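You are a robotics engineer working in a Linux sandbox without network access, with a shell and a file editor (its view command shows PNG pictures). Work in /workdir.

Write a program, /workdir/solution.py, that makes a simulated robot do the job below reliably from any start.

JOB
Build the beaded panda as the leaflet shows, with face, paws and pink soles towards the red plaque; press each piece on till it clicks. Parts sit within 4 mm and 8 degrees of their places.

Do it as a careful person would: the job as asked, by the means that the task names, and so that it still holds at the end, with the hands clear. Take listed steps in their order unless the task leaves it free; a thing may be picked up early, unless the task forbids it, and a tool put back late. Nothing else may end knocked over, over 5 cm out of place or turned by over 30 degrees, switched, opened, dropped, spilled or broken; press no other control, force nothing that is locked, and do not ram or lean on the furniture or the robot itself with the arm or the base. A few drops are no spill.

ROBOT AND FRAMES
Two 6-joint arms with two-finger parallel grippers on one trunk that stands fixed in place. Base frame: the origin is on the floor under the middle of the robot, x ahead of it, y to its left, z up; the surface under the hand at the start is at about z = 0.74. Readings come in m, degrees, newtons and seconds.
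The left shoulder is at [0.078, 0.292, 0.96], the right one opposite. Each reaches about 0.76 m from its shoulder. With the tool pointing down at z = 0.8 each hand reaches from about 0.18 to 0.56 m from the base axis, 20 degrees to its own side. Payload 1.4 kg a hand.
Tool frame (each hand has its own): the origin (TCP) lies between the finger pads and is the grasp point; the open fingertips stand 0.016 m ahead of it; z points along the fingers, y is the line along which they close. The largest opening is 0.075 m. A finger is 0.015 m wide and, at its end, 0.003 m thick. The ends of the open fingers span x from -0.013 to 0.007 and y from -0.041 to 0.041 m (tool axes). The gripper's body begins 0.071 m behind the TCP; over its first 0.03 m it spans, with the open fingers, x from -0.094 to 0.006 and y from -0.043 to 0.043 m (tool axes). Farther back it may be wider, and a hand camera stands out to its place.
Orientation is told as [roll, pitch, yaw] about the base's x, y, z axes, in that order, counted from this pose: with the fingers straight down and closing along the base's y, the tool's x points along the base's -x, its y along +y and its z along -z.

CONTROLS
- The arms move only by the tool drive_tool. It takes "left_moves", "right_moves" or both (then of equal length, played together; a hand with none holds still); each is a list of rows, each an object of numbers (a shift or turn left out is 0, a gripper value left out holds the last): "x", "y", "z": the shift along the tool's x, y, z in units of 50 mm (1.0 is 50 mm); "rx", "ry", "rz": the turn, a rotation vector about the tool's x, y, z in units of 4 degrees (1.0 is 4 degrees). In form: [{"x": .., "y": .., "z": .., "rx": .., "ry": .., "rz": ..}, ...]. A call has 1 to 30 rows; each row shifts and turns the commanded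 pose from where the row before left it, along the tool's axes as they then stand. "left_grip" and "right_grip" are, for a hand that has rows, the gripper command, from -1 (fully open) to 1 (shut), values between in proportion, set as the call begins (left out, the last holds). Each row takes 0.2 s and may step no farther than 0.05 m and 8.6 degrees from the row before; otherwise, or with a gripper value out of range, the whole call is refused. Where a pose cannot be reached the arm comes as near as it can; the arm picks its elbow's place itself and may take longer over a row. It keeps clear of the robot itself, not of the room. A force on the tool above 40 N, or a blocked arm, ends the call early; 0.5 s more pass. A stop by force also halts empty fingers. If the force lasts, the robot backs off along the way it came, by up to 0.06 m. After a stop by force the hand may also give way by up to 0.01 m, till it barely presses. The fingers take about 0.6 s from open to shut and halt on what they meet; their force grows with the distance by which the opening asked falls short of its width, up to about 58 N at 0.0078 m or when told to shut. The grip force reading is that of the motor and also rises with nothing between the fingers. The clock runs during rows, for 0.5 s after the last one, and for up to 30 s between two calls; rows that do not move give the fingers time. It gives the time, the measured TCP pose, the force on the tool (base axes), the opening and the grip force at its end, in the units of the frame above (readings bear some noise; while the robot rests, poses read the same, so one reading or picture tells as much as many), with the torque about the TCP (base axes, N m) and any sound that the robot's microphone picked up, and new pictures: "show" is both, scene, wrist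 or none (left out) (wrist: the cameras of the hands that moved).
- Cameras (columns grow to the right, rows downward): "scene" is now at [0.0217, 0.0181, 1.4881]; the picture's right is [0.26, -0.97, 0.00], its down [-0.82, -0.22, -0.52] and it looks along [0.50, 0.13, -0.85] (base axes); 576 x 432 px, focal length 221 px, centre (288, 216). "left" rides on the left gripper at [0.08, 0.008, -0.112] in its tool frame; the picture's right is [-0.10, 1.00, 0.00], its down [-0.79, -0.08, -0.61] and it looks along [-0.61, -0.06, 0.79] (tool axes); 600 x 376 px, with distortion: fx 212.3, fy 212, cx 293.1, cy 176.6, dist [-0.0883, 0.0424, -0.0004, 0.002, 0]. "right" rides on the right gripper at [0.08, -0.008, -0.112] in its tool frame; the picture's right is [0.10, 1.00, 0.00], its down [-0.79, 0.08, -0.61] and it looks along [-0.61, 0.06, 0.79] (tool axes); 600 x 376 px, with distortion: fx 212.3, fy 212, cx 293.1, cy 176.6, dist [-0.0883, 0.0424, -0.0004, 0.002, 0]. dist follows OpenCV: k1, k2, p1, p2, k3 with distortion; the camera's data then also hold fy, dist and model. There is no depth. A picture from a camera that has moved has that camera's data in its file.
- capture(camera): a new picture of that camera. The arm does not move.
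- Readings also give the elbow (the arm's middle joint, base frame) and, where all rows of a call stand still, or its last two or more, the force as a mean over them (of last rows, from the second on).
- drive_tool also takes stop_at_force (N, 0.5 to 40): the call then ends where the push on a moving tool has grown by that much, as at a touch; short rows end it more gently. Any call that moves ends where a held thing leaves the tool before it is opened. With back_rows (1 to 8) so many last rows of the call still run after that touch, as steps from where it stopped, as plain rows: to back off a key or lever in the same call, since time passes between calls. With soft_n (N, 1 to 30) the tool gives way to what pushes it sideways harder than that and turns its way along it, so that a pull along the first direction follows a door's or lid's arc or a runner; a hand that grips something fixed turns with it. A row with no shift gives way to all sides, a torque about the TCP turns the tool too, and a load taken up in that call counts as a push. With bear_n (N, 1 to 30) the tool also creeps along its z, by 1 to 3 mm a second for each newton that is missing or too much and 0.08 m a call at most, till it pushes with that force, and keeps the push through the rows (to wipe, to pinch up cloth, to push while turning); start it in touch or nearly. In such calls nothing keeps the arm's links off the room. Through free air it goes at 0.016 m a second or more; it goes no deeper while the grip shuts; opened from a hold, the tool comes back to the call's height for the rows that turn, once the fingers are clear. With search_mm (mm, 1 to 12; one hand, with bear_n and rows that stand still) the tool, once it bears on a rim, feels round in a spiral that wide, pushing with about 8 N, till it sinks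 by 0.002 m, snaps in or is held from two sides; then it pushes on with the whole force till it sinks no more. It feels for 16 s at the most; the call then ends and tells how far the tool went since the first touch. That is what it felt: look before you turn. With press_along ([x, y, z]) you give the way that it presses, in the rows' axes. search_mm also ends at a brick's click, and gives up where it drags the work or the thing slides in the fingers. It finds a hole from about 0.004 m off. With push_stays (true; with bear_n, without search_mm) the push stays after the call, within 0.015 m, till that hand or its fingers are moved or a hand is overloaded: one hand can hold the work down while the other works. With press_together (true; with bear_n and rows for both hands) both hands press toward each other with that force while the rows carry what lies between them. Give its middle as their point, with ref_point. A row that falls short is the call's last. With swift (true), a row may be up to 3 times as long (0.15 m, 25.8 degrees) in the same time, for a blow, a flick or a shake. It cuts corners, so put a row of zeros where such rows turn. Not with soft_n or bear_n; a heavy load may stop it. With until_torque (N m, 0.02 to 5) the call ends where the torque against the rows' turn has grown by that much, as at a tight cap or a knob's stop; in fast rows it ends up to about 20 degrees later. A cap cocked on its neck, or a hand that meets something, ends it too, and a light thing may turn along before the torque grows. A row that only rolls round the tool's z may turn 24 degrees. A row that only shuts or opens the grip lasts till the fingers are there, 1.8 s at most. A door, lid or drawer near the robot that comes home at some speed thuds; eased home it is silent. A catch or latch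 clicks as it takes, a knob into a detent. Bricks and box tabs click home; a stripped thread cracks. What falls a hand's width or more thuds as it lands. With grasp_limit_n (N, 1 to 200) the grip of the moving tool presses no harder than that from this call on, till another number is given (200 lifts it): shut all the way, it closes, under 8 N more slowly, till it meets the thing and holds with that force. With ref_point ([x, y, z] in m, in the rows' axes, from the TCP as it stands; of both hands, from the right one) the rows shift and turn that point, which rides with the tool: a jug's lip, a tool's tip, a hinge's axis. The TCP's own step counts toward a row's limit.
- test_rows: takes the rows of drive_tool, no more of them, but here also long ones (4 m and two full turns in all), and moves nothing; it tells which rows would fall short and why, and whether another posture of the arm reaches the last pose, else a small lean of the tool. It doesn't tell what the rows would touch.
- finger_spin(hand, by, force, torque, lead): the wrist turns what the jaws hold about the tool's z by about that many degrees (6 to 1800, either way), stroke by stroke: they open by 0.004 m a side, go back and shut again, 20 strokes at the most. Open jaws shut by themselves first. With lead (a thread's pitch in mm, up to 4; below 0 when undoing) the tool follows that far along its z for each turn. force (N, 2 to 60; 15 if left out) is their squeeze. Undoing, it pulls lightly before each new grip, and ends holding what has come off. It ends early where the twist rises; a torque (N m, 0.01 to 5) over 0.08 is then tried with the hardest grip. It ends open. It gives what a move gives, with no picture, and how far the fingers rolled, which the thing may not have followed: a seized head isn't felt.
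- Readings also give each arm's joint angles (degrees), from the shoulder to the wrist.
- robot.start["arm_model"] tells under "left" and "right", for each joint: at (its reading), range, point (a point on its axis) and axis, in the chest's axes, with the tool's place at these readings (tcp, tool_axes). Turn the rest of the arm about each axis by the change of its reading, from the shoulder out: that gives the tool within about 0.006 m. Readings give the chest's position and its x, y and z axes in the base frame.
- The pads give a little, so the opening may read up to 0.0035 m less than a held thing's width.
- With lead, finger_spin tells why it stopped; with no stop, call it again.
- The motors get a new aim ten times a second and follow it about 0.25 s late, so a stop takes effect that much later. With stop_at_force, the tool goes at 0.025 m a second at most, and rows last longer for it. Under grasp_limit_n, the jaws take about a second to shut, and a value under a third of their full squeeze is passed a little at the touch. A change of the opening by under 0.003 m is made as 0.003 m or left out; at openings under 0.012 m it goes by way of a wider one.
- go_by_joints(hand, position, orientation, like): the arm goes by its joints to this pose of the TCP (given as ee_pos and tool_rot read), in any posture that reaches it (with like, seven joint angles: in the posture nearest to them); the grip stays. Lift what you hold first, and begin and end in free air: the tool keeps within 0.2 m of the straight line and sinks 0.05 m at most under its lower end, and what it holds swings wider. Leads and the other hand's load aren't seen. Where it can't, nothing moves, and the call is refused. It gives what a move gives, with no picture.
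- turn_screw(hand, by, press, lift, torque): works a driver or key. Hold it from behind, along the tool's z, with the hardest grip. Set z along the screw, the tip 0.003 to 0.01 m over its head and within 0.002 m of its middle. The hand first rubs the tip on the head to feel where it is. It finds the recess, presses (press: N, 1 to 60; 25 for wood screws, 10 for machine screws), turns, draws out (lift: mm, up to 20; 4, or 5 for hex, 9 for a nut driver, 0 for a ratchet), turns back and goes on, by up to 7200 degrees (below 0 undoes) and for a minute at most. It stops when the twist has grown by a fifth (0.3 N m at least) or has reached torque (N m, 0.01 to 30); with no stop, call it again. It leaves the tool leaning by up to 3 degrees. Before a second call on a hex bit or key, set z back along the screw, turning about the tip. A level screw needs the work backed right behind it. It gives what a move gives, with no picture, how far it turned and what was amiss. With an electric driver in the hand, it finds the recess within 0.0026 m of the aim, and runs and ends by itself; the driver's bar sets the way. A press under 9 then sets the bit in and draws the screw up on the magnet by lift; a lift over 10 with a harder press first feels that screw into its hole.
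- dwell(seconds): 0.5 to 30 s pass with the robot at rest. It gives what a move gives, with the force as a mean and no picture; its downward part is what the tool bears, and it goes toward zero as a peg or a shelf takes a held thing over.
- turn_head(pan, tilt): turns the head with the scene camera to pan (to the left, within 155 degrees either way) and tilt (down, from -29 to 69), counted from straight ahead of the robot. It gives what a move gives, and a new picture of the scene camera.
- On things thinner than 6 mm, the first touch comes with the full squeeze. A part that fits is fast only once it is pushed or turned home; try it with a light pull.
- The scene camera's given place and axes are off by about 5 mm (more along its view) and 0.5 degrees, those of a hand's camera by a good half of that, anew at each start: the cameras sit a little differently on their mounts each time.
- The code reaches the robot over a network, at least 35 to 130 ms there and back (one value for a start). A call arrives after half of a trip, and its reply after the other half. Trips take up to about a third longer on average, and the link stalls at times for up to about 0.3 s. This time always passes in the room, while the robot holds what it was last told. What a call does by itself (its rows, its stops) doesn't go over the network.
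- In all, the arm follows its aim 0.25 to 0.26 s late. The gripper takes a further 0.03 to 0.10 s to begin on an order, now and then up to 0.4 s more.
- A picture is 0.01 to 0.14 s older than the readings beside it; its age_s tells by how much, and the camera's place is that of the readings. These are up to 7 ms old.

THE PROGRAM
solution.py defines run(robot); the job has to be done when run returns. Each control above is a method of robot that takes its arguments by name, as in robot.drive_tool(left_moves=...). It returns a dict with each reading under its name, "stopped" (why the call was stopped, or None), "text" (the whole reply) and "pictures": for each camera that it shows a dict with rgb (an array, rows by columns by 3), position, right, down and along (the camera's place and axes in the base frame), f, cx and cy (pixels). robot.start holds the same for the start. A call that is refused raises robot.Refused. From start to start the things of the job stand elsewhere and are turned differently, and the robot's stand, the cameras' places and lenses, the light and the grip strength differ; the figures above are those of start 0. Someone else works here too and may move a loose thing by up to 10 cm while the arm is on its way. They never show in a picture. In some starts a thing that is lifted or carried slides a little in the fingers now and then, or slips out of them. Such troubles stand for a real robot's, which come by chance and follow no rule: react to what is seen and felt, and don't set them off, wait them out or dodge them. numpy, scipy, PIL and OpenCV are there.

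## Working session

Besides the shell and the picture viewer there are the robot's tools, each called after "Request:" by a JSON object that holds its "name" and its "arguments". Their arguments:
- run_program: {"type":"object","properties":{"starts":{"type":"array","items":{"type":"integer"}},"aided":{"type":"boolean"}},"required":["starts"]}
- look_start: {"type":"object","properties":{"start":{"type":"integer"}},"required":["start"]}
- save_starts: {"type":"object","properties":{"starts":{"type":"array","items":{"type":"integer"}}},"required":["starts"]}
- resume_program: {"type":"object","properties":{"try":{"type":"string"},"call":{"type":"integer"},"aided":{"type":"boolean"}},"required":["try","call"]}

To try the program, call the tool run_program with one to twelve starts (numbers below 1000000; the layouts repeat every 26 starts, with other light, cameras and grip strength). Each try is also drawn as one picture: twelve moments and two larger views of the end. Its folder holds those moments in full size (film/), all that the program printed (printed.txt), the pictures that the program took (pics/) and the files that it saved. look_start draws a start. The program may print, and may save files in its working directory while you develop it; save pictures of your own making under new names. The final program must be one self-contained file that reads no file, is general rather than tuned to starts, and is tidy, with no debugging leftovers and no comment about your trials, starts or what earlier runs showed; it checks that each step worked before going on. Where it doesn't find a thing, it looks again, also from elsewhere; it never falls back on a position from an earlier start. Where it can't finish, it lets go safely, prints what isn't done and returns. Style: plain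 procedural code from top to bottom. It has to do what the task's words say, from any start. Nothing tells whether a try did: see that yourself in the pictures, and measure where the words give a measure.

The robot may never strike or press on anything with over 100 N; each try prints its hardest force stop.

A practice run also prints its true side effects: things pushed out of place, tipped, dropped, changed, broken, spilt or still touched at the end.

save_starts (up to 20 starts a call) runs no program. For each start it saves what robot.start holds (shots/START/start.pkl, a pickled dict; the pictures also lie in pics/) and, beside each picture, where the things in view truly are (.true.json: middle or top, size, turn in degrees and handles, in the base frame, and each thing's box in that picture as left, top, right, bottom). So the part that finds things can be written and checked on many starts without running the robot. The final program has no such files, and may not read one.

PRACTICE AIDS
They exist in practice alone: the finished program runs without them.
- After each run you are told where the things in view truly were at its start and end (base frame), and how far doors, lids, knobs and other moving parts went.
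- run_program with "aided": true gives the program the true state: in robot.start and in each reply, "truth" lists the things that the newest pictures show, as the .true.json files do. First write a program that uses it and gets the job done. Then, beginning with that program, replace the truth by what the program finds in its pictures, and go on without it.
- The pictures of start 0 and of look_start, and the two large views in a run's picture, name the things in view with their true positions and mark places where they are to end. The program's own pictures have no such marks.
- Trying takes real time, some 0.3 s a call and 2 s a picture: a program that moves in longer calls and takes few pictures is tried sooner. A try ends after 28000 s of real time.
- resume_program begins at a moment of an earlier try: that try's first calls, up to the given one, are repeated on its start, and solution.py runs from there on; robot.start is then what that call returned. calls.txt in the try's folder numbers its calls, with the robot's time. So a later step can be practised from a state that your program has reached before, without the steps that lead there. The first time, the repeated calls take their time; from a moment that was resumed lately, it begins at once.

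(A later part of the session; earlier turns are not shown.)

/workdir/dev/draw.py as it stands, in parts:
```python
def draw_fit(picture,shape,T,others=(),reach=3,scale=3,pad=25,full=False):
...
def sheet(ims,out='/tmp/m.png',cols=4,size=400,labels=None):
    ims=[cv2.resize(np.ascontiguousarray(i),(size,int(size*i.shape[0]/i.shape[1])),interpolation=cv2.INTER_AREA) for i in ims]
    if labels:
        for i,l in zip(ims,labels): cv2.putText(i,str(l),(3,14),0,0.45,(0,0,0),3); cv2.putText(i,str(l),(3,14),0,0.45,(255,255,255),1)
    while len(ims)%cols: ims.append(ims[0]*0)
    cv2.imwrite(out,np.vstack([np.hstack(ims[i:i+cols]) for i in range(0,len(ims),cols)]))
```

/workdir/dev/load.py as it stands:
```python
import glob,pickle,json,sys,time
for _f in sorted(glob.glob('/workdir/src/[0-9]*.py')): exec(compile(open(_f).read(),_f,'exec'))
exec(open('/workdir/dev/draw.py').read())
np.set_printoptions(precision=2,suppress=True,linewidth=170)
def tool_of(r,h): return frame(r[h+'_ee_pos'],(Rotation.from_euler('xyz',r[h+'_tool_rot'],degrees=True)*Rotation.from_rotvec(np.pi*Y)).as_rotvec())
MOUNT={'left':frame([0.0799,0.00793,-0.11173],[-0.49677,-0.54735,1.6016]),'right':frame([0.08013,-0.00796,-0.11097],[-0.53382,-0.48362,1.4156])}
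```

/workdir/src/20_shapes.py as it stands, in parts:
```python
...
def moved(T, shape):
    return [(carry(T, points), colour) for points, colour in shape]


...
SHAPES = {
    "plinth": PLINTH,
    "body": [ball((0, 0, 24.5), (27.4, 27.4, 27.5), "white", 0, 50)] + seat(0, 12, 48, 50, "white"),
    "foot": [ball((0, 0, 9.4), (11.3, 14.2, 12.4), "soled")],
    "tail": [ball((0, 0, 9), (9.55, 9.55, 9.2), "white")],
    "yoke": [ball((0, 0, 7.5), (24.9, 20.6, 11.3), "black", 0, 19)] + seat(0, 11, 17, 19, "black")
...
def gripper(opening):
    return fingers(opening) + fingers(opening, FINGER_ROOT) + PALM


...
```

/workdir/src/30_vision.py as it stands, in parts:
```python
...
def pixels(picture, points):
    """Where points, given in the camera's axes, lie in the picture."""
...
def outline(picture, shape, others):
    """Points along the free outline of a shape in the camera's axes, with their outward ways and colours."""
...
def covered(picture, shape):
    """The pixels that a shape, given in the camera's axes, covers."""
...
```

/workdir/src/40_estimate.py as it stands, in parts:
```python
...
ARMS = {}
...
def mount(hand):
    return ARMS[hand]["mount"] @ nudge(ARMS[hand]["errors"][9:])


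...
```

```bash
cd /workdir; cut -c1-260 runs/021_start0/out.txt | grep -v "press moved\|sink to" | head -150
```

```text
   3.2 survey base [446.2 233.8 740. ] yaw 15.0 body(577,161)0.86 yoke(570,-124)0.78 head(592,326)0.74 sprig(510,37)0.77 tail(445,382)0.80 stalk(396,-118)0.53 foot(301,154)0.64 ear(576,-20)0.69 ear(403,71)0.67 ear(511,-209)0.67 head(701,-124)0.29 tail(668,266)
  52.3 base left [446.1 233.9 740. ] yaw 13.4 7 [(0.61, 7), (0.94, 1), (1.0, 0), (0.93, 3), (1.0, 1), (0.94, 2), (0.88, 3)] TRUE-est [-2.1  2.1  0. ] yaw 0.6 tilt 0
  52.3 calibrated left [-0.5 -0.5  0.4 -0.1  0.   3.2] [ 3.2  4.5  3.  -0.2  0.4 -0.8] [ 0.2  0.4 -0.4]
  52.3 plan body left 0.0 (-12, 2, 22) grasp [-0. 20.] [-12.   2.  22.] yaw 0.0
  62.3 located left body [577.1 162.2 740.7] yaw 0.0 doubt [0.7 0.8 0.9 0.4 0.4 0.8] [(0.99, 0), (0.94, 0)] TRUE-est [-1.1  2.8 -0.7] yaw -0.0 tilt 0
  62.3 plan body left 0.0 (-12, 2, 22) grasp [-0. 20.] [-12.   2.  22.] yaw 0.0
  67.3    update body [577.4 164.  741. ] yaw 0.1 vs track [0.2 1.2 0.3] match 0.92 n 71 strain 2 TRUE-est [-1.4  1.  -1. ] yaw -0.1 tilt 0
  72.1    update body [577.5 163.5 741. ] yaw 0.0 vs track [0.2 0.5 0.4] match 0.75 n 83 strain 0 TRUE-est [-1.5  1.5 -1. ] yaw -0.0 tilt 0
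  82.2    load body w 53.8 shift(tool) [ 0.5 -0.3  0.3] turn(tool) [ 0.1  0.  -0. ] match 0.67 n 57 TRUE-est [-1.5  1.6 -1.7] yaw -0.1 tilt 1
  89.9 base left [446.6 233.7 740.2] yaw 13.2 2 [(0.81, 2), (0.95, 3)] TRUE-est [-2.6  2.3 -0.2] yaw 0.8 tilt 0
  93.7    load body w 53.8 shift(tool) [ 0.8 -0.1 -0.4] turn(tool) [ 0.1  1.  -0. ] match 0.66 n 58 TRUE-est [-1.5  0.2 -1.8] yaw -0.1 tilt 1
  93.7    update plinth [447.2 235.7 740.5] yaw 13.0 vs track [0.4 1.4 0.2] match 0.87 n 79 strain 2 TRUE-est [-3.2  0.3 -0.5] yaw 1.0 tilt 0
  96.5    load body w 53.8 shift(tool) [ 0.7 -0.1 -0.3] turn(tool) [ 0.1  0.7 -0.1] match 0.68 n 59 TRUE-est [-1.1 -0.1 -1.2] yaw -0.1 tilt 1
  96.5    update plinth [447.3 236.1 740.8] yaw 13.0 vs track [0.4 1.6 0.3] match 0.86 n 79 strain 2 TRUE-est [-3.3 -0.1 -0.8] yaw 1.0 tilt 0
 111.2    send left 3 ['heard: snap'] F [-0.2, 0.0, 20.6] w 0.0538
 116.3 PRESSED ON [-12.   2.  22.] yaw 0.0
 123.0 survey base [446.2 233.8 740. ] yaw 15.0 yoke(570,-124)0.78 head(593,326)0.74 sprig(510,37)0.77 tail(445,382)0.80 stalk(395,-118)0.53 ear(512,-209)0.68 ear(403,71)0.67 ear(576,-20)0.69 foot(301,154)0.63 head(701,-124)0.29 tail(668,266)0.27
 123.0 plan foot left 5.2 (10, -38, 22) grasp [-75.  10.] [ 10. -38.  22.] yaw 0.0
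 143.9 located left foot [300.7 156.6 741.9] yaw -64.5 doubt [0.6 0.8 1.  0.4 0.4 1.5] [(1.0, 2), (1.0, 1), (1.0, 2)] TRUE-est [-0.7  0.4 -1.9] yaw -1.5 tilt 0
 143.9 plan foot left 6.9 (10, -38, 22) grasp [-75.   0.] [ 10. -38.  22.] yaw 0.0
 155.6    update foot [300.5 156.5 742.5] yaw -64.5 vs track [-0.3 -0.2  0.6] match 1.00 n 30 strain 0 TRUE-est [-0.5  0.5 -2.5] yaw -1.5 tilt 0
 160.4    update foot [300.6 156.8 742.2] yaw -64.4 vs track [-0.3  0.   0.5] match 1.00 n 35 strain 0 TRUE-est [-0.6  0.2 -2.2] yaw -1.6 tilt 0
 169.7    load foot w 22.3 shift(tool) [ 0.3 -0.1  0.2] turn(tool) [-0.   0.   0.3] match 0.74 n 19 TRUE-est [-1.7  0.9 -2.5] yaw -1.1 tilt 0
 183.2 base left [446.  233.5 739.3] yaw 13.4 2 [(0.91, 0), (0.99, 2)] TRUE-est [-2.   3.5  0.7] yaw 0.6 tilt 0
 190.0    load foot w 22.1 shift(tool) [ 0.2 -0.2 -0.4] turn(tool) [-0.  -0.1 -0. ] match 1.00 n 19 TRUE-est [-1.3  1.8 -3.7] yaw 1.4 tilt 3
 190.0    update plinth [445.3 234.2 739.2] yaw 13.5 vs track [-0.7  0.5 -0.3] match 0.88 n 197 strain 1 TRUE-est [-1.3  2.8  0.8] yaw 0.5 tilt 0
 193.9    load foot w 22.1 shift(tool) [ 0.3 -0.2 -0.3] turn(tool) [-0.  -0.1  0. ] match 0.89 n 19 TRUE-est [-1.7  0.1 -2.8] yaw 1.6 tilt 4
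 193.9    update plinth [445.4 235.  739.2] yaw 13.6 vs track [-0.6  1.1 -0.3] match 0.87 n 215 strain 1 TRUE-est [-1.4  2.   0.8] yaw 0.4 tilt 0
 203.8    send left 3 ['heard: snap'] F [0.9, -0.6, 17.3] w 0.0221
 208.7 PRESSED ON [ 10. -38.  22.] yaw 0.0
 216.6 survey base [446.2 233.8 740. ] yaw 15.0 yoke(570,-124)0.78 head(593,326)0.75 sprig(510,37)0.77 tail(445,383)0.80 stalk(395,-118)0.53 ear(403,71)0.66 ear(576,-20)0.67 ear(512,-209)0.65 head(701,-124)0.28 tail(669,266)0.27
 216.6 plan ear left 0.9 (-34, -38, 22) grasp [-120.    0.] [-34. -38.  22.] yaw 0.0
 239.6 located left foot [399.9  73.2 742.1] yaw -150.2 doubt [0.6 1.  1.  0.4 0.4 1.5] [(1.0, 1), (0.97, 0), (1.0, 1)] TRUE-est [-0.9  2.8 -2.1] yaw 0.2 tilt 0
 239.6 plan foot left 8.1 (-34, -38, 22) grasp [75. 20.] [-34. -38.  22.] yaw 0.0
 244.3    update foot [399.1  73.2 742.5] yaw -150.6 vs track [-0.7  0.1  0.3] match 0.97 n 32 strain 0 TRUE-est [-0.1  2.8 -2.5] yaw 0.6 tilt 0
 249.2    update foot [400.1  73.3 742.7] yaw -150.7 vs track [0.3 0.3 0.5] match 0.81 n 36 strain 1 TRUE-est [-1.1  2.7 -2.7] yaw 0.7 tilt 0
 256.5    load foot w 22.1 shift(tool) [-0.   0.4  0.1] turn(tool) [0.2 0.  3. ] match 1.00 n 18 TRUE-est [-1.9  1.9 -3.1] yaw 2.6 tilt 0
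 272.6 base left [445.8 234.4 740.1] yaw 13.7 2 [(0.88, 4), (0.81, 5)] TRUE-est [-1.8  1.6 -0.1] yaw 0.3 tilt 0
 281.8    load foot w 22.1 shift(tool) [ 0.7 -0.5 -0.8] turn(tool) [-0.2 -1.9 -0.8] match 0.76 n 17 TRUE-est [-1.1  0.6 -2.6] yaw 1.3 tilt 2
 281.8    update plinth [445.  236.1 740.4] yaw 13.7 vs track [-0.7  1.5  0.1] match 0.83 n 144 strain 2 TRUE-est [-1.  -0.1 -0.4] yaw 0.3 tilt 0
 285.8    load foot w 22.1 shift(tool) [ 0.7 -0.4 -0.4] turn(tool) [-0.2 -1.8 -0.8] match 0.83 n 18 TRUE-est [-1.2 -0.8 -2.6] yaw 0.7 tilt 2
 285.8    update plinth [445.1 236.7 740.5] yaw 13.8 vs track [-0.6  2.   0.2] match 0.79 n 125 strain 2 TRUE-est [-1.1 -0.7 -0.5] yaw 0.2 tilt 0
 299.0    send left 2 ['heard: snap'] F [-0.4, 0.2, 21.2] w 0.0221
 303.7 PRESSED ON [-34. -38.  22.] yaw 0.0
 311.9 survey base [446.2 233.8 740. ] yaw 15.0 yoke(570,-124)0.78 head(593,326)0.75 sprig(510,37)0.77 tail(445,382)0.80 stalk(395,-118)0.54 ear(576,-20)0.68 ear(512,-209)0.65 head(701,-124)0.28 tail(669,266)0.27
 311.9 plan tail left 1.8 (-12, 44, 22) grasp [90.  0.] [-12.  44.  22.] yaw 0.0
 345.4 located left tail [447.7 383.1 740.5] yaw 0.0 doubt [0.6 0.6 1.2 0.4 0.4 0.8] [(1.0, 1), (1.0, 1), (0.96, 0), (1.0, 0), (0.85, 1)] TRUE-est [-3.7  1.9 -0.5] yaw -0.0 tilt 0
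 345.4 plan tail left 1.8 (-12, 44, 22) grasp [90.  0.] [-12.  44.  22.] yaw 0.0
 354.7    update tail [447.9 384.1 740.8] yaw 0.1 vs track [0.3 0.9 0.1] match 0.96 n 23 strain 1 TRUE-est [-3.9  0.9 -0.8] yaw -0.1 tilt 0
 360.3    update tail [447.8 384.5 741.3] yaw 0.2 vs track [0.2 1.2 0.2] match 0.96 n 27 strain 1 TRUE-est [-3.8  0.5 -1.3] yaw -0.2 tilt 0
 369.8    load tail w 18.5 shift(tool) [-0.5 -0.2 -0.3] turn(tool) [ 0.  0. -0.] match 0.86 n 14 TRUE-est [-2.6  1.  -2. ] yaw -0.2 tilt 1
 381.4 base left [445.9 234.4 740.5] yaw 13.1 2 [(0.96, 3), (0.77, 1)] TRUE-est [-1.9  2.6 -0.5] yaw 0.9 tilt 0
 390.1    load tail w 18.5 shift(tool) [ 0.2 -0.  -0.1] turn(tool) [-0.  -0.1  0. ] match 0.86 n 14 TRUE-est [-2.6  0.1 -1.9] yaw 0.0 tilt 0
 390.1    update plinth [446.3 235.9 740.2] yaw 13.1 vs track [ 0.5  1.2 -0. ] match 0.84 n 265 strain 2 TRUE-est [-2.3  1.1 -0.2] yaw 0.9 tilt 0
 395.7    load tail w 18.5 shift(tool) [-0.2 -0.1  0.1] turn(tool) [ 0.   0.1 -0. ] match 0.93 n 14 TRUE-est [-2.3  0.1 -1.4] yaw -0.2 tilt 0
 395.7    update plinth [446.  236.  740.2] yaw 13.1 vs track [0.3 1.2 0.1] match 0.85 n 293 strain 3 TRUE-est [-2.   1.  -0.2] yaw 0.9 tilt 0
 406.6    send left 3 ['heard: snap'] F [-1.2, -1.6, 16.8] w 0.0185
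 411.3 PRESSED ON [-12.  44.  22.] yaw 0.0
 417.5 survey base [437. 232. 740.] yaw 15.0 yoke(570,-124)0.78 head(593,326)0.75 sprig(510,37)0.77 stalk(395,-118)0.54 ear(576,-20)0.67 ear(512,-209)0.65 head(701,-124)0.28 tail(668,266)0.27
 430.6 base left [445.  234.5 739.6] yaw 13.4 2 [(0.99, 2), (0.9, 2)] TRUE-est [-1.   2.5  0.4] yaw 0.6 tilt 0
 430.6 plan yoke right 4.0 None grasp [-90.  20.] [393.   7. 740.] yaw 45.0
 479.7 base right [445.1 234.7 740. ] yaw 12.5 7 [(0.89, 1), (0.91, 2), (0.84, 1), (0.93, 2), (0.9, 2), (0.86, 2), (0.99, 2)] TRUE-est [-1.1  2.3 -0. ] yaw 1.5 tilt 0
 479.7 calibrated right [-0.2 -0.3  0.2  1.3 -0.5  0.8] [ 3.5  0.4 -2.4  0.9 -3.8 -3. ] [ 0.2  0.  -0.1]
 492.2 located right yoke [ 565.7 -123.9  738.8] yaw 78.0 doubt [0.8 0.7 1.1 0.4 0.4 0.6] [(0.94, 1), (0.99, 1)] TRUE-est [1.  2.7 1.2] yaw 0.0 tilt 0
 492.2 plan yoke right 5.5 None grasp [-90.  20.] [393.   7. 740.] yaw 45.0
 499.2    update yoke [ 564.9 -124.2  737.7] yaw 77.9 vs track [-0.6 -0.3 -0.7] match 1.00 n 74 strain 0 TRUE-est [1.8 2.9 2.3] yaw 0.1 tilt 0
 504.3    update yoke [ 565.3 -124.2  737.9] yaw 77.9 vs track [-0.3 -0.3 -0.4] match 1.00 n 77 strain 0 TRUE-est [1.4 3.  2.1] yaw 0.1 tilt 0
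 513.7    load yoke w 48.0 shift(tool) [-0.5  0.1 -0.2] turn(tool) [ 0.   0.3 -0.2] match 0.92 n 50 TRUE-est [1.1 3.9 0.9] yaw -0.0 tilt 0
 530.8 put down [393.   7. 740.] yaw 45.0
 541.5 survey base [437. 232. 740.] yaw 15.0 yoke!(393,7)1.00 head(592,326)0.75 sprig(510,37)0.77 stalk(395,-118)0.54 ear(512,-209)0.67 ear(576,-20)0.67 head(701,-124)0.28 tail(669,266)0.27
 541.5 plan yoke left 0.0 (-12, 2, 72) grasp [-90.  10.] [-12.   2.  72.] yaw 0.0
 563.2 located left yoke [393.4   5.7 740.8] yaw 44.7 doubt [0.7 0.7 1.  0.4 0.4 0.5] [(0.99, 1), (1.0, 0), (0.99, 0)] TRUE-est [ 0.6  2.4 -0.8] yaw 0.3 tilt 0
 563.2 plan yoke left 0.0 (-12, 2, 72) grasp [-90.  10.] [-12.   2.  72.] yaw 0.0
 568.7    update yoke [394.8   6.2 741.2] yaw 44.8 vs track [1.  0.3 0.3] match 0.99 n 77 strain 2 TRUE-est [-0.8  1.8 -1.2] yaw 0.2 tilt 0
 573.5    update yoke [394.4   5.6 741.1] yaw 44.7 vs track [ 0.6 -0.3  0.2] match 0.98 n 85 strain 0 TRUE-est [-0.5  2.4 -1.1] yaw 0.3 tilt 0
 583.3    load yoke w 48.0 shift(tool) [-0.4  0.1 -0.3] turn(tool) [-0.  -0.2  0.8] match 0.30 n 53 TRUE-est [ 3.5 -3.  -5.4] yaw 4.2 tilt 4
 593.7 base left [445.7 235.6 739.6] yaw 13.1 2 [(0.97, 2), (0.76, 2)] TRUE-est [-1.7  1.4  0.4] yaw 0.9 tilt 0
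 597.4    load yoke w 48.0 shift(tool) [-3.7  0.2 -0.3] turn(tool) [-0.1  3.  -1.8] match 0.69 n 51 TRUE-est [-2.7 -1.2 -4.7] yaw 2.4 tilt 4
 597.4 PRINT the yoke has slid in the fingers
 602.5 PRINT the plinth is not in sight
 602.5 survey base [437. 232. 740.] yaw 15.0 head(593,326)0.75 sprig(510,37)0.77 stalk(395,-118)0.53 ear(576,-20)0.68 ear(512,-209)0.65 head(701,-124)0.28 tail(669,266)0.27
 624.7 put down [399.  -1. 740.] yaw 0.0
 633.7 plan yoke left 0.0 (-12, 2, 72) grasp [-90.  10.] [-12.   2.  72.] yaw 0.0
 649.4 located left yoke [399.8  -1.5 741.8] yaw 2.5 doubt [0.7 0.7 1.  0.4 0.4 0.7] [(0.97, 3), (1.0, 2)] TRUE-est [-1.2  1.9 -1.8] yaw 0.5 tilt 0
 649.4 plan yoke left 0.0 (-12, 2, 72) grasp [-90.  10.] [-12.   2.  72.] yaw 0.0
 655.0    update yoke [398.1  -2.4 742.2] yaw 2.3 vs track [-1.4 -0.7  0.4] match 1.00 n 77 strain 1 TRUE-est [ 0.5  2.9 -2.2] yaw 0.7 tilt 0
 659.4    update yoke [398.5  -2.5 742.2] yaw 2.3 vs track [-0.9 -0.7  0.4] match 0.94 n 87 strain 0 TRUE-est [ 0.1  3.  -2.2] yaw 0.7 tilt 0
 668.9    load yoke w 47.8 shift(tool) [-0.1 -0.  -0.2] turn(tool) [ 0.  -0.1  0.4] match 0.26 n 54 TRUE-est [-0.2 -6.6 -3.8] yaw 6.1 tilt 1
 685.0 base left [445.5 235.6 740.2] yaw 13.2 2 [(0.96, 3), (0.92, 1)] TRUE-est [-1.5  1.4 -0.2] yaw 0.8 tilt 0
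 690.1    load yoke w 47.8 shift(tool) [-2.1  0.1 -0.9] turn(tool) [-0.  -0.1 -1.2] match 0.35 n 54 TRUE-est [-1.6 -3.9 -4.8] yaw 5.6 tilt 3
 690.1    update plinth [445.6 233.8 740.4] yaw 13.2 vs track [-0.  -1.3  0.1] match 0.86 n 177 strain 2 TRUE-est [-1.6  3.2 -0.4] yaw 0.8 tilt 0
 692.8    load yoke w 47.8 shift(tool) [-1.4  0.1 -1.3] turn(tool) [ 0.  -1.3 -1.1] match 0.33 n 52 TRUE-est [-1.2 -4.7 -5.5] yaw 5.8 tilt 3
 692.8    update plinth [445.3 233.5 740. ] yaw 13.1 vs track [-0.3 -1.3 -0.2] match 0.83 n 182 strain 2 TRUE-est [-1.3  3.5 -0. ] yaw 0.9 tilt 0
 764.3 PRINT the yoke does not go on
 769.6 survey base [437. 232. 740.] yaw 15.0 head(593,326)0.73 sprig(510,37)0.77 stalk(395,-118)0.53 ear(576,-20)0.68 ear(511,-209)0.67 head(701,-124)0.29 tail(668,266)0.26
 792.2 put down [399.  -1. 740.] yaw 0.0
 801.3 plan yoke left 0.0 (-12, 2, 72) grasp [-90.  10.] [-12.   2.  72.] yaw 0.0
 821.5 located left yoke [398.9  -8.  740.9] yaw 6.8 doubt [0.7 0.8 1.1 0.4 0.4 0.6] [(1.0, 0), (0.99, 2), (1.0, 1)] TRUE-est [ 0.1  1.5 -0.9] yaw 0.2 tilt 0
 821.5 plan yoke left 0.0 (-12, 2, 72) grasp [-90.  10.] [-12.   2.  72.] yaw 0.0
 825.8 PRINT the yoke has been moved
 834.5 survey base [437. 232. 740.] yaw 15.0 yoke(452,-39)0.76 head(593,326)0.74 sprig(510,37)0.77 stalk(396,-119)0.53 ear(576,-20)0.68 ear(512,-209)0.63 head(701,-124)0.28 tail(669,266)0.26
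 834.5 plan yoke left 0.6 (-12, 2, 72) grasp [-90.  20.] [-12.   2.  72.] yaw 0.0
 859.0 located left yoke [450.  -37.7 740.9] yaw 10.6 doubt [0.7 0.6 1.  0.4 0.4 0.6] [(1.0, 0), (1.0, 1), (1.0, 1)] TRUE-est [-0.7  3.1 -0.9] yaw 0.4 tilt 0
 859.0 plan yoke left 0.6 (-12, 2, 72) grasp [-90.  20.] [-12.   2.  72.] yaw 0.0
 863.3    update yoke [449.9 -38.2 741.6] yaw 10.5 vs track [-0.2 -0.4  0.7] match 0.97 n 78 strain 0 TRUE-est [-0.5  3.6 -1.6] yaw 0.5 tilt 0
 867.9    update yoke [450.  -38.1 741.5] yaw 10.6 vs track [-0.1 -0.3  0.6] match 0.99 n 79 strain 1 TRUE-est [-0.6  3.5 -1.5] yaw 0.4 tilt 0
 877.9    load yoke w 48.0 shift(tool) [-1.   0.  -0.6] turn(tool) [-0.  -0.3 -0.8] match 0.41 n 51 TRUE-est [ 0.4 -1.7 -4.9] yaw 1.0 tilt 3
 888.9 base left [445.7 234.9 739.5] yaw 13.2 2 [(0.88, 0), (0.99, 2)] TRUE-est [-1.7  2.1  0.5] yaw 0.8 tilt 0
 894.9    load yoke w 48.0 shift(tool) [-2.7 -0.1 -0.4] turn(tool) [-0.2  6.5  0.1] match 1.00 n 50 TRUE-est [-2.8 -0.2 -8.5] yaw 1.2 tilt 8
 894.9 PRINT the yoke has slid in the fingers
 900.1 PRINT the plinth is not in sight
 900.1 PRINT the plinth is not in sight
 900.1 PRINT the plinth is not in sight
 900.1 survey base [437. 232. 740.] yaw 15.0 head(593,326)0.74 sprig(510,37)0.77 stalk(395,-118)0.53 ear(577,-20)0.67 ear(512,-209)0.65 head(701,-124)0.28 tail(668,266)0.27
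 925.3 put down [399.  -1. 740.] yaw 0.0
 934.5 plan yoke left 0.0 (-12, 2, 72) grasp [-90.  10.] [-12.   2.  72.] yaw 0.0
 947.7 located left yoke [397.6   0.6 740.9] yaw -0.0 doubt [0.7 0.7 1.1 0.4 0.4 0.6] [(1.0, 1), (0.99, 1)] TRUE-est [ 1.3  2.9 -0.9] yaw 1.0 tilt 0
 947.7 plan yoke left 0.0 (-12, 2, 72) grasp [-90.  10.] [-12.   2.  72.] yaw 0.0
 952.3    update yoke [399.1   1.3 741.4] yaw 0.2 vs track [1.1 0.4 0.4] match 0.99 n 79 strain 2 TRUE-est [-0.3  2.2 -1.4] yaw 0.8 tilt 0
 958.0    update yoke [398.5   0.6 741.5] yaw 0.1 vs track [ 0.5 -0.3  0.4] match 0.96 n 85 strain 0 TRUE-est [ 0.3  2.9 -1.5] yaw 0.9 tilt 0
 967.5    load yoke w 48.0 shift(tool) [-1.3 -0.2 -0.9] turn(tool) [ 0.2 -0.2 -1.1] match 0.53 n 51 TRUE-est [-0.1 -0.  -5.9] yaw 0.2 tilt 5
 969.9    send left 13 ['stopped in row 7 (left hand): the held thing left the tool; the commanded pose is now the measured one'] F [1.6, -1.1, -0.6] w 0.0
 969.9 PRINT stopped in row 7 (left hand): the held thing left the tool; the commanded pose is now the measured one
 977.5 survey base [437. 232. 740.] yaw 15.0 yoke(368,99)0.80 head(593,326)0.74 sprig(510,37)0.77 stalk(396,-121)0.51 ear(512,-209)0.68 ear(576,-20)0.68 head(701,-124)0.28 tail(668,266)0.27
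 977.5 plan yoke left 0.0 (-12, 2, 72) grasp [-90.  10.] [-12.   2.  72.] yaw 0.0
 993.3 located left yoke [368.4 101.6 740.5] yaw 7.5 doubt [0.7 0.7 1.1 0.4 0.4 0.6] [(0.99, 1), (0.99, 1)] TRUE-est [ 0.4  1.8 -0.5] yaw 0.5 tilt 0
 993.3 plan yoke left 0.0 (-12, 2, 72) grasp [-90.  10.] [-12.   2.  72.] yaw 0.0
 998.1    update yoke [368.9 101.6 740.7] yaw 7.5 vs track [0.4 0.  0.1] match 0.96 n 78 strain 1 TRUE-est [-0.1  1.8 -0.7] yaw 0.5 tilt 0
1003.2    update yoke [369.  101.5 740.8] yaw 7.5 vs track [ 0.4 -0.1  0.1] match 0.93 n 85 strain 0 TRUE-est [-0.2  1.9 -0.8] yaw 0.5 tilt 0
1011.8    send left 8 ['stopped in row 8 (left hand): the held thing left the tool; the commanded pose is now the measured one'] F [-0.6, -0.8, -1.1] w 0.0
1011.8 PRINT stopped in row 8 (left hand): the held thing left the tool; the commanded pose is now the measured one
1020.2 PRINT the plinth is not in sight
1020.2 PRINT Not done: the yoke and the steps after it.
1020.2 Traceback (most recent call last):
  File "solution.py", line 1653, in run
    try: _run(robot)
         ~~~~^^^^^^^
  File "solution.py", line 1589, in run
    clear_hands()
    ~~~~~~~~~~~^^
  File "solution.py", line 1499, in clear_hands
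    survey()
    ~~~~~~^^
  File "solution.py", line 1613, in g
    r=f(*a,**k)
  File "solution.py", line 988, in survey
    raise Trouble("the plinth is not in sight")
<run_path>.Trouble: the plinth is not in sight
```

View /workdir/runs/021_start8/film.png

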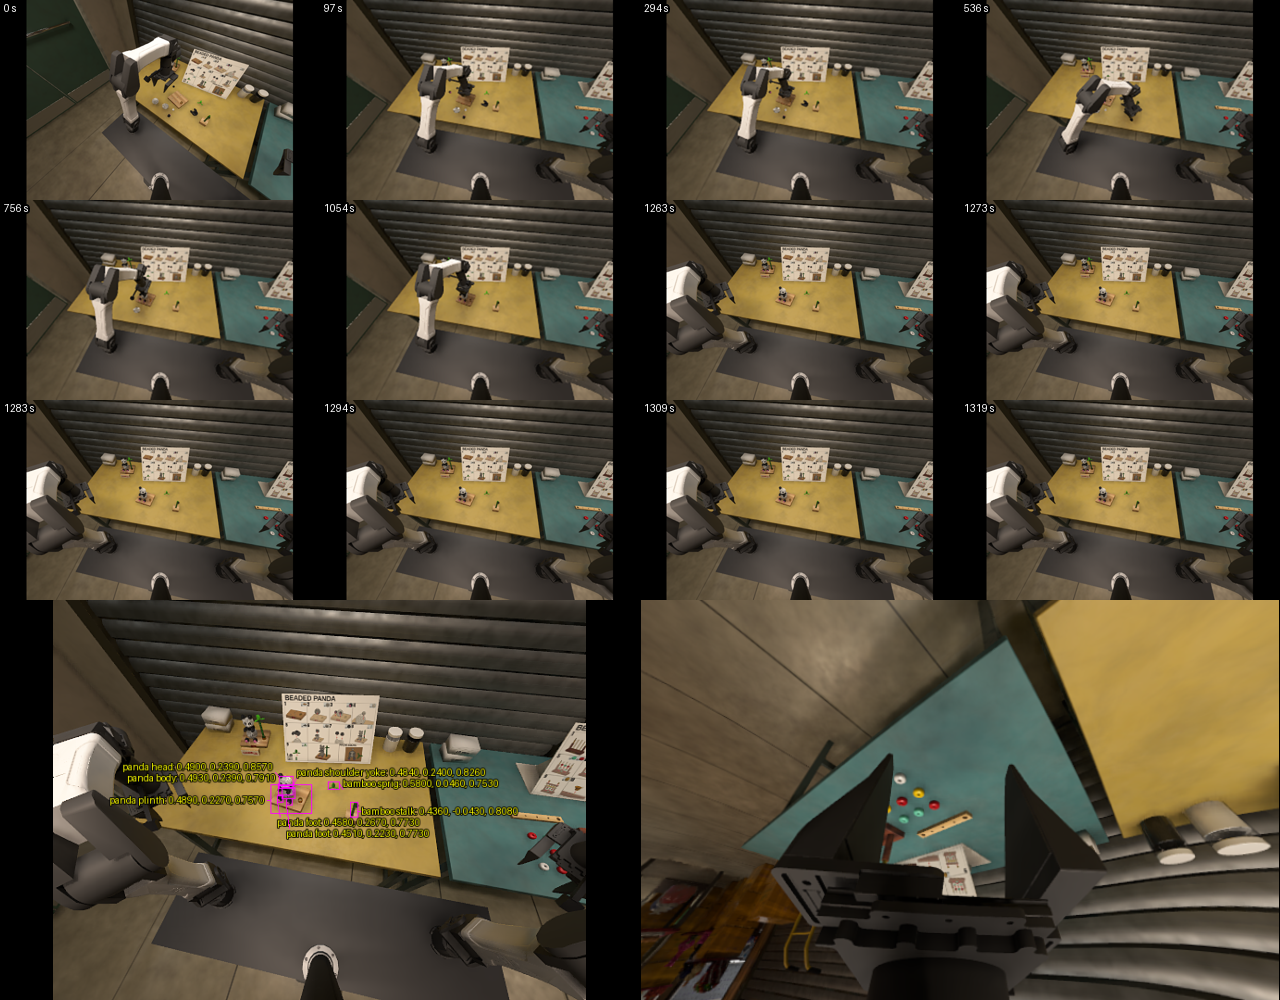

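```bash
cd /workdir; cat dev/draw.py; cat > dev/shots.py <<'E'
exec(open('/workdir/dev/load.py').read())
NAME={'panda body':'body','panda shoulder yoke':'yoke','panda head':'head','panda ear':'ear','panda foot':'foot','panda tail':'tail','bamboo stalk':'stalk','bamboo sprig':'sprig','panda plinth':'plinth'}
def shots(run):
    out=[]
    with open('/workdir/runs/%s/shots.pkl'%run,'rb') as f:
        while True:
            try: out.append(pickle.load(f))
            except EOFError: break
    return out
def pic(S,t=None):
    s=S if t is None else min(S,key=lambda s:abs(s['t']-t))
    P=dict(s,rgb=cv2.imdecode(s['png'],1)[...,::-1].copy(),maps={})
    ARMS[s['hand']]=s['arm']
    P['hidden']=covered(P,moved(np.linalg.inv(mount(s['hand'])),gripper(s['opening'])))
    return P
def overlay(P,shapes,box=None,k=3):
    im=cv2.resize(P['rgb'],None,fx=k,fy=k,interpolation=cv2.INTER_CUBIC)
    for shape,col in shapes:
        pts=outline(P,shape,[])[0]
        for u,v in pixels(P,pts): cv2.circle(im,(int((u+.5)*k),int((v+.5)*k)),1,col,-1)
    if box: im=im[box[1]*k:box[3]*k,box[0]*k:box[2]*k]
    return im
E
for s in 17 19 8 11 1; do echo == $s; grep -E "yoke" runs/021_start$s/out.txt | grep -E "load|plan|PRESS|PRINT" | cut -c1-200; done
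```

```text
def draw_fit(picture,shape,T,others=(),reach=3,scale=3,pad=25,full=False):
    pts,out,col=outline(picture,moved(T,shape),others)
    im=picture['rgb'][...,::-1]
    im=cv2.resize((255*(im/255.)**0.75).astype(np.uint8),None,fx=scale,fy=scale,interpolation=cv2.INTER_CUBIC)
    allp=pixels(picture,carry(T,np.vstack([p for p,c in shape])))
    if len(pts):
        e,n,ok=find_edges(picture,pts,out,col,reach)
        for a,b,o in zip(pixels(picture,pts),e,ok):
            cv2.circle(im,tuple(np.round((a+.5)*scale-.5).astype(int)),1,(255,255,0),-1)
            cv2.circle(im,tuple(np.round((b+.5)*scale-.5).astype(int)),1,(0,255,0) if o else (0,0,255),-1)
    if full: return im[::-1,::-1]
    c=(allp.min(0)+allp.max(0))/2; h=(allp.max(0)-allp.min(0)).max()/2+pad
    return cv2.getRectSubPix(im,(int(2*h*scale),)*2,tuple(map(float,(c*scale).clip(0,[im.shape[1],im.shape[0]]))))[::-1,::-1]
def sheet(ims,out='/tmp/m.png',cols=4,size=400,labels=None):
    ims=[cv2.resize(np.ascontiguousarray(i),(size,int(size*i.shape[0]/i.shape[1])),interpolation=cv2.INTER_AREA) for i in ims]
    if labels:
        for i,l in zip(ims,labels): cv2.putText(i,str(l),(3,14),0,0.45,(0,0,0),3); cv2.putText(i,str(l),(3,14),0,0.45,(255,255,255),1)
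    while len(ims)%cols: ims.append(ims[0]*0)
    cv2.imwrite(out,np.vstack([np.hstack(ims[i:i+cols]) for i in range(0,len(ims),cols)]))
== 17
 460.7 plan yoke left 0.0 (-12, 2, 72) grasp [-90.  10.] [-12.   2.  72.] yaw 0.0
 486.6 plan yoke left 0.0 (-12, 2, 72) grasp [-90.  10.] [-12.   2.  72.] yaw 0.0
 507.1    load yoke w 48.3 shift(tool) [-1.3  0.  -0.6] turn(tool) [0.1 0.1 0. ] match 0.88 n 52 TRUE-est [ 3.9 -3.5 -3.6] yaw 0.7 tilt 0
 520.9    load yoke w 48.0 shift(tool) [-0.7 -0.1  0.6] turn(tool) [0.1 1.1 0. ] match 0.80 n 51 TRUE-est [ 3.9 -4.3 -2.3] yaw 0.6 tilt 1
 524.1    load yoke w 48.0 shift(tool) [-0.3 -0.1  0.5] turn(tool) [0.1 0.5 0. ] match 0.67 n 51 TRUE-est [ 4.  -4.9 -2.7] yaw 0.7 tilt 1
== 19
 584.4 plan yoke left 0.0 (-12, 2, 72) grasp [90. 10.] [-12.   2.  72.] yaw 0.0
 603.1 plan yoke left 0.0 (-12, 2, 72) grasp [90. 10.] [-12.   2.  72.] yaw 0.0
 623.7    load yoke w 0.0 shift(tool) [-0.   0.1 -0. ] turn(tool) [-0.  0.  1.] match 0.03 n 86 TRUE-est [  3.7  11.5 -46.8] yaw 8.4 tilt 0
 637.5 PRINT the yoke has slipped from the fingers
 643.4 plan yoke left 0.0 (-12, 2, 72) grasp [90. 10.] [-12.   2.  72.] yaw 0.0
 660.3 plan yoke left 0.0 (-12, 2, 72) grasp [90. 10.] [-12.   2.  72.] yaw 0.0
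 678.3    load yoke w 47.9 shift(tool) [0.9 0.3 0.2] turn(tool) [-0.1  0.2  1. ] match 0.77 n 83 TRUE-est [ 6.4  8.8 -2.9] yaw 1.1 tilt 1
 698.5    load yoke w 47.9 shift(tool) [ 1.2  0.2 -1.2] turn(tool) [ 0.1  0.9 -0.2] match 0.78 n 82 TRUE-est [ 7.2  6.7 -2.5] yaw 0.8 tilt 0
 701.5    load yoke w 47.9 shift(tool) [ 1.2  0.2 -1.2] turn(tool) [ 0.1  0.8 -0.1] match 0.78 n 82 TRUE-est [ 7.4  8.2 -3. ] yaw 0.7 tilt 0
== 8
 681.1 plan yoke left 0.0 (-12, 2, 72) grasp [90. 20.] [-12.   2.  72.] yaw 0.0
 698.4 plan yoke left 0.0 (-12, 2, 72) grasp [90. 20.] [-12.   2.  72.] yaw 0.0
 721.3    load yoke w 47.9 shift(tool) [ 1.8 -0.1  0.7] turn(tool) [ 0.1  0.1 -1.4] match 0.84 n 76 TRUE-est [-1.1  7.3 -2.4] yaw 1.6 tilt 1
 736.6    load yoke w 47.9 shift(tool) [ 2.1 -0.1 -2.4] turn(tool) [-0.3  0.7 -0.2] match 0.84 n 83 TRUE-est [-3.   2.4 -2.9] yaw 1.0 tilt 1
 739.3    load yoke w 47.9 shift(tool) [ 2.2 -0.1 -2.5] turn(tool) [-0.1  0.7 -0.4] match 0.82 n 83 TRUE-est [-2.8  2.5 -3.4] yaw 0.4 tilt 2
== 11
 723.4 plan yoke right 1.3 (-12, 2, 72) grasp [-90.  30.] [-12.   2.  72.] yaw 0.0
 737.2 plan yoke right 2.2 (-12, 2, 72) grasp [-90.  30.] [-12.   2.  72.] yaw 0.0
 752.8    load yoke w 47.8 shift(tool) [-0.4  0.1 -0.1] turn(tool) [0.1 0.3 0. ] match 1.00 n 51 TRUE-est [-5.1 -6.  -1. ] yaw -0.2 tilt 1
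 770.6    load yoke w 47.8 shift(tool) [ 0.  -0.1 -0.4] turn(tool) [ 0.1 -1.9 -0.3] match 1.00 n 52 TRUE-est [-3.4 -4.9 -4.3] yaw -0.2 tilt 3
 773.4    load yoke w 47.8 shift(tool) [ 0.  -0.  -0.4] turn(tool) [ 0.1 -1.8 -0.2] match 1.00 n 52 TRUE-est [-4.1 -5.7 -3.4] yaw 0.4 tilt 4
== 1
```

```bash
cd /workdir; cat > /tmp/v.py <<'E'
exec(open('/workdir/dev/shots.py').read())
ims=[];L=[]
for run,ts in (('021_start0',[513.7,583.3,597.4,668.9,894.9,967.5]),('021_start19',[678.3]),('021_start11',[752.8])):
    S=shots(run)
    for t in ts:
        P=pic(S,t); H=P['arm']['held']
        ims.append(draw_fit(P,SHAPES['yoke'],H['frame'],moved(np.linalg.inv(mount(P['hand'])),gripper(P['opening'])),pad=30)); L.append('%s %.0f'%(run,t))
sheet(ims,labels=L,size=380)
E
OMP_NUM_THREADS=1 python /tmp/v.py
```

```text
(no output)
```

View /tmp/m.png

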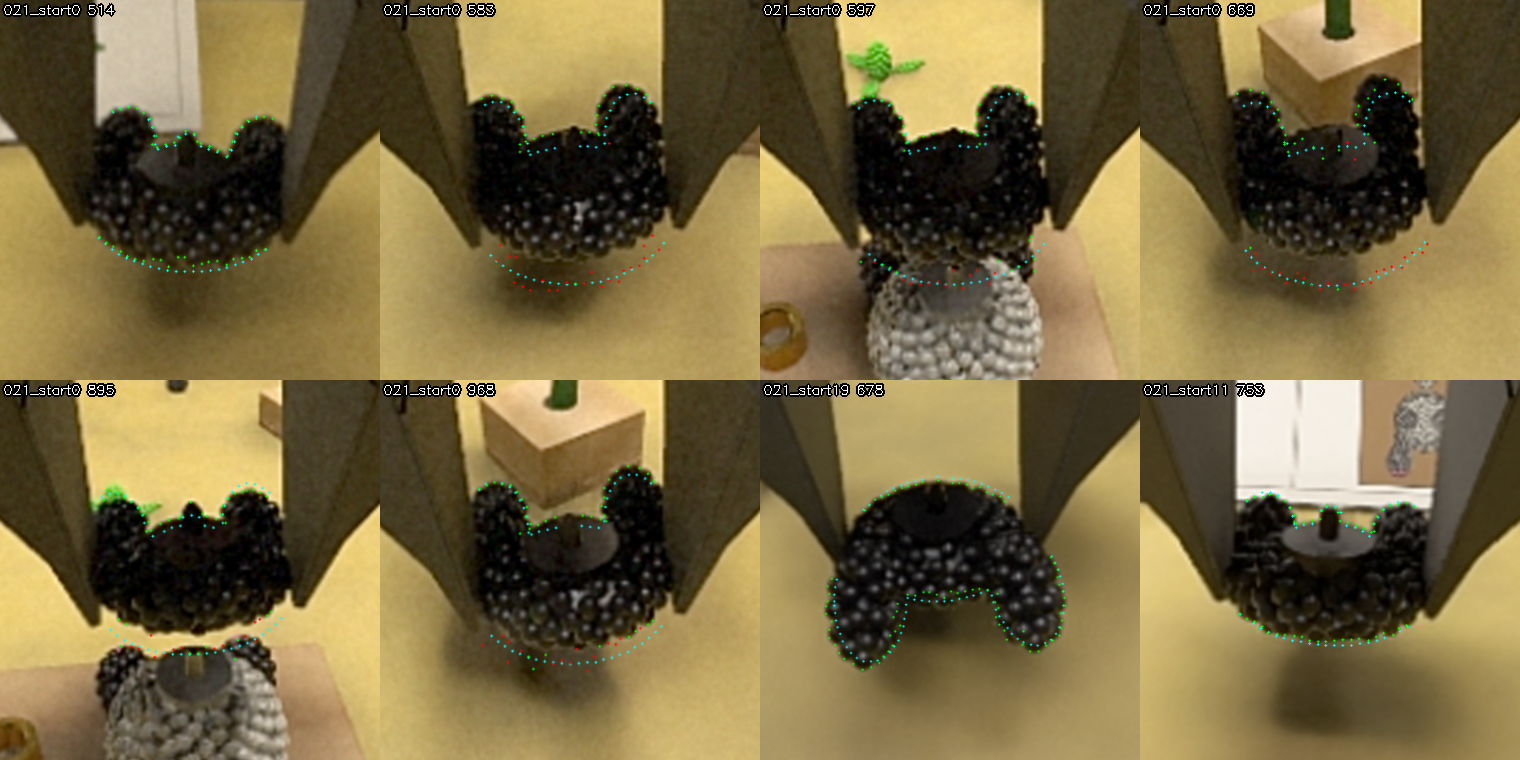

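```bash
cd /workdir; awk '$1>700 && $1<930' runs/021_start19/out.txt | cut -c1-210 | head -90
```

```text
 700.7    sink to 18.0 True off [-0.   0.6 20.9] F [-0.6, -0.4, 0.3]
 701.5    load yoke w 47.9 shift(tool) [ 1.2  0.2 -1.2] turn(tool) [ 0.1  0.8 -0.1] match 0.78 n 82 TRUE-est [ 7.4  8.2 -3. ] yaw 0.7 tilt 0
 701.5    update plinth [397.  209.1 739.3] yaw -87.1 vs track [-0.9 -1.3 -0.2] match 0.91 n 217 strain 5 TRUE-est [6.  7.9 0.7] yaw 0.1 tilt 0
 703.2    sink to 12.0 True off [ 0.3 -0.7 11.2] F [0.4, -0.1, 0.6]
 708.9    sink to -2.0 False off [-0.   0.1  3.3] F [-0.7, 0.4, 4.8]
 709.9       press moved [-0.2  1.3  0.2] [-0.  -0.2 -0.2] part z 3.4 F [-0.1, -0.2, 6.0] False
 710.9       press moved [-0.2  0.2 -0.8] [ 0.1 -0.2 -0.3] part z 2.6 F [-1.2, -1.1, 12.7] False
 711.9       press moved [-0.3  0.6 -1.2] [ 0.1 -0.2 -0.2] part z 2.2 F [-1.2, -0.6, 18.6] False
 712.9    send left 2 ['heard: snap'] F [-0.7, -2.4, 22.5] w 0.0479
 712.9       press moved [-1.   0.6 -2.1] [-0.1 -0.1 -0.2] part z 1.3 F [-0.7, -2.4, 22.5] True
 717.5 PRESSED ON [-12.   2.  72.] yaw 0.0
 723.5 survey base [397.2 209.2 740. ] yaw -87.0 head(503,33)0.70 sprig(218,61)0.76 stalk(423,-97)0.58 ear(430,-4)0.73 ear(278,129)0.70
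 723.5 plan head left 0.0 (-12, 2, 91) grasp [90. 20.] [-12.   2.  91.] yaw 0.0
 738.2 located left head [503.6  30.4 739.3] yaw -89.8 doubt [0.7 0.8 0.9 0.4 0.4 0.7] [(0.78, 1), (0.86, 1)] TRUE-est [7.7 9.5 0.7] yaw -1.2 tilt 0
 738.2 plan head left 0.0 (-12, 2, 91) grasp [90. 20.] [-12.   2.  91.] yaw 0.0
 742.5    update head [504.9  33.2 739. ] yaw -89.7 vs track [ 1.   2.1 -0.4] match 0.84 n 74 strain 3 TRUE-est [6.4 6.8 1. ] yaw -1.3 tilt 0
 746.7    sink to 16.0 True off [ 0.2  0.4 14.7] F [-0.8, -0.1, 0.1]
 747.5    update head [503.9  32.  739. ] yaw -89.8 vs track [ 0.2  0.7 -0.4] match 0.83 n 89 strain 0 TRUE-est [7.4 8.  1. ] yaw -1.2 tilt 0
 749.7    sink to 0.0 True off [-1.6  1.6 -1.2] F [-3.4, 2.1, 1.1]
 757.2    load head w 52.4 shift(tool) [-1.2 -0.5 -1.2] turn(tool) [-0.5 -0.  -0.9] match 0.43 n 58 TRUE-est [6.1 8.2 0.1] yaw -1.7 tilt 1
 770.5 base left [398.2 210.5 740.5] yaw -87.0 2 [(0.95, 3), (0.95, 4)] TRUE-est [ 4.8  6.5 -0.5] yaw -0.0 tilt 0
 775.3    load head w 52.4 shift(tool) [-0.3  0.1 -1.1] turn(tool) [-0.2 -2.6  0.3] match 0.46 n 56 TRUE-est [ 5.7  7.8 -1.7] yaw -1.2 tilt 1
 775.3    update plinth [396.7 211.  740.2] yaw -86.9 vs track [-1.3  0.2 -0.1] match 0.96 n 235 strain 1 TRUE-est [ 6.3  6.  -0.2] yaw -0.1 tilt 0
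 777.1    sink to 18.0 True off [ 0.1  0.7 19.1] F [-0.2, 0.2, 0.2]
 777.9    load head w 52.4 shift(tool) [-0.8 -0.  -0.9] turn(tool) [-0.3 -3.3 -0.2] match 0.50 n 56 TRUE-est [ 5.   9.2 -0.5] yaw -2.4 tilt 0
 777.9    update plinth [396.3 209.8 740.2] yaw -87.0 vs track [-1.5 -0.9 -0.1] match 0.96 n 236 strain 2 TRUE-est [ 6.7  7.2 -0.2] yaw 0.0 tilt 0
 779.2    sink to 12.0 True off [ 0.9  0.9 12.9] F [-1.1, -0.8, 0.1]
 784.1    sink to -2.0 False off [ 0.4 -0.8  5.7] F [-2.0, 0.4, 5.9]
 785.1       press moved [-0.3  1.6  0.3] [ 0.   0.  -0.5] part z 6.1 F [0.3, -1.3, 5.4] False
 794.8    sink to -2.0 False off [-1.  -0.5  6.1] F [-2.6, 0.3, 6.2]
 795.8       press moved [-0.2  0.9 -0.1] [ 0.2  0.1 -0.4] part z 6.0 F [0.0, 0.1, 4.9] False
 805.0    sink to -2.0 False off [-0.4  0.2  7.8] F [-0.9, 0.5, 5.8]
 806.0       press moved [-0.1  1.3  0.1] [-0.1 -0.1 -0.3] part z 7.9 F [0.6, -1.0, 6.3] False
 813.6    sink to -2.0 False off [0.2 0.9 8. ] F [0.6, 0.0, 4.9]
 814.6       press moved [-0.1  0.7 -0.3] [-0.1  0.  -0.3] part z 7.8 F [-0.3, -0.4, 6.4] False
 822.2    sink to -2.0 False off [0.8 0.5 6.5] F [-0.7, 0.6, 3.2]
 823.2       press moved [-0.3  1.6 -0.3] [-0.1  0.2 -0.2] part z 6.2 F [-0.6, -0.3, 4.0] False
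 831.6    sink to -2.0 False off [ 0.1 -0.4  7.5] F [-0.4, 0.3, 4.9]
 832.6       press moved [-0.3  1.   0. ] [ 0.   0.  -0.3] part z 7.5 F [1.3, -1.0, 6.1] False
 841.9    sink to -2.0 False off [0.6 0.3 7.7] F [-1.3, -0.1, 7.4]
 842.9       press moved [-0.2  1.   0.1] [-0.1  0.1 -0.3] part z 7.8 F [1.0, -0.6, 3.9] False
 852.5    sink to -2.0 False off [-1.8  0.7  6. ] F [-3.0, 0.9, 4.5]
 853.7       press moved [-0.6  1.3 -0.1] [-0.1  0.1 -0.3] part z 5.8 F [-0.5, -0.6, 5.8] False
 862.2    sink to -2.0 False off [ 0.9 -0.3  7.8] F [-0.9, 1.0, 8.1]
 863.2       press moved [-0.2  1.3 -0.2] [-0.1 -0.2 -0.2] part z 7.7 F [0.4, 0.0, 6.1] False
 865.1 PRINT the head does not go on
 870.3 survey base [397.2 209.2 740. ] yaw -87.0 sprig(218,61)0.75 stalk(423,-97)0.57 ear(278,129)0.73 ear(430,-4)0.73 body(766,-245)0.28
 886.6    sink to 8.0 True off [ 0.2 -0.3  7.8] F [-0.3, 0.4, 0.2]
 890.7    sink to -14.0 False off [ 2.2 -1.5 -0.7] F [-2.5, 2.0, 5.4]
 894.9 put down [355.  53. 740.] yaw -165.0
 904.3 plan head left 0.0 (-12, 2, 91) grasp [90. 10.] [-12.   2.  91.] yaw 0.0
```

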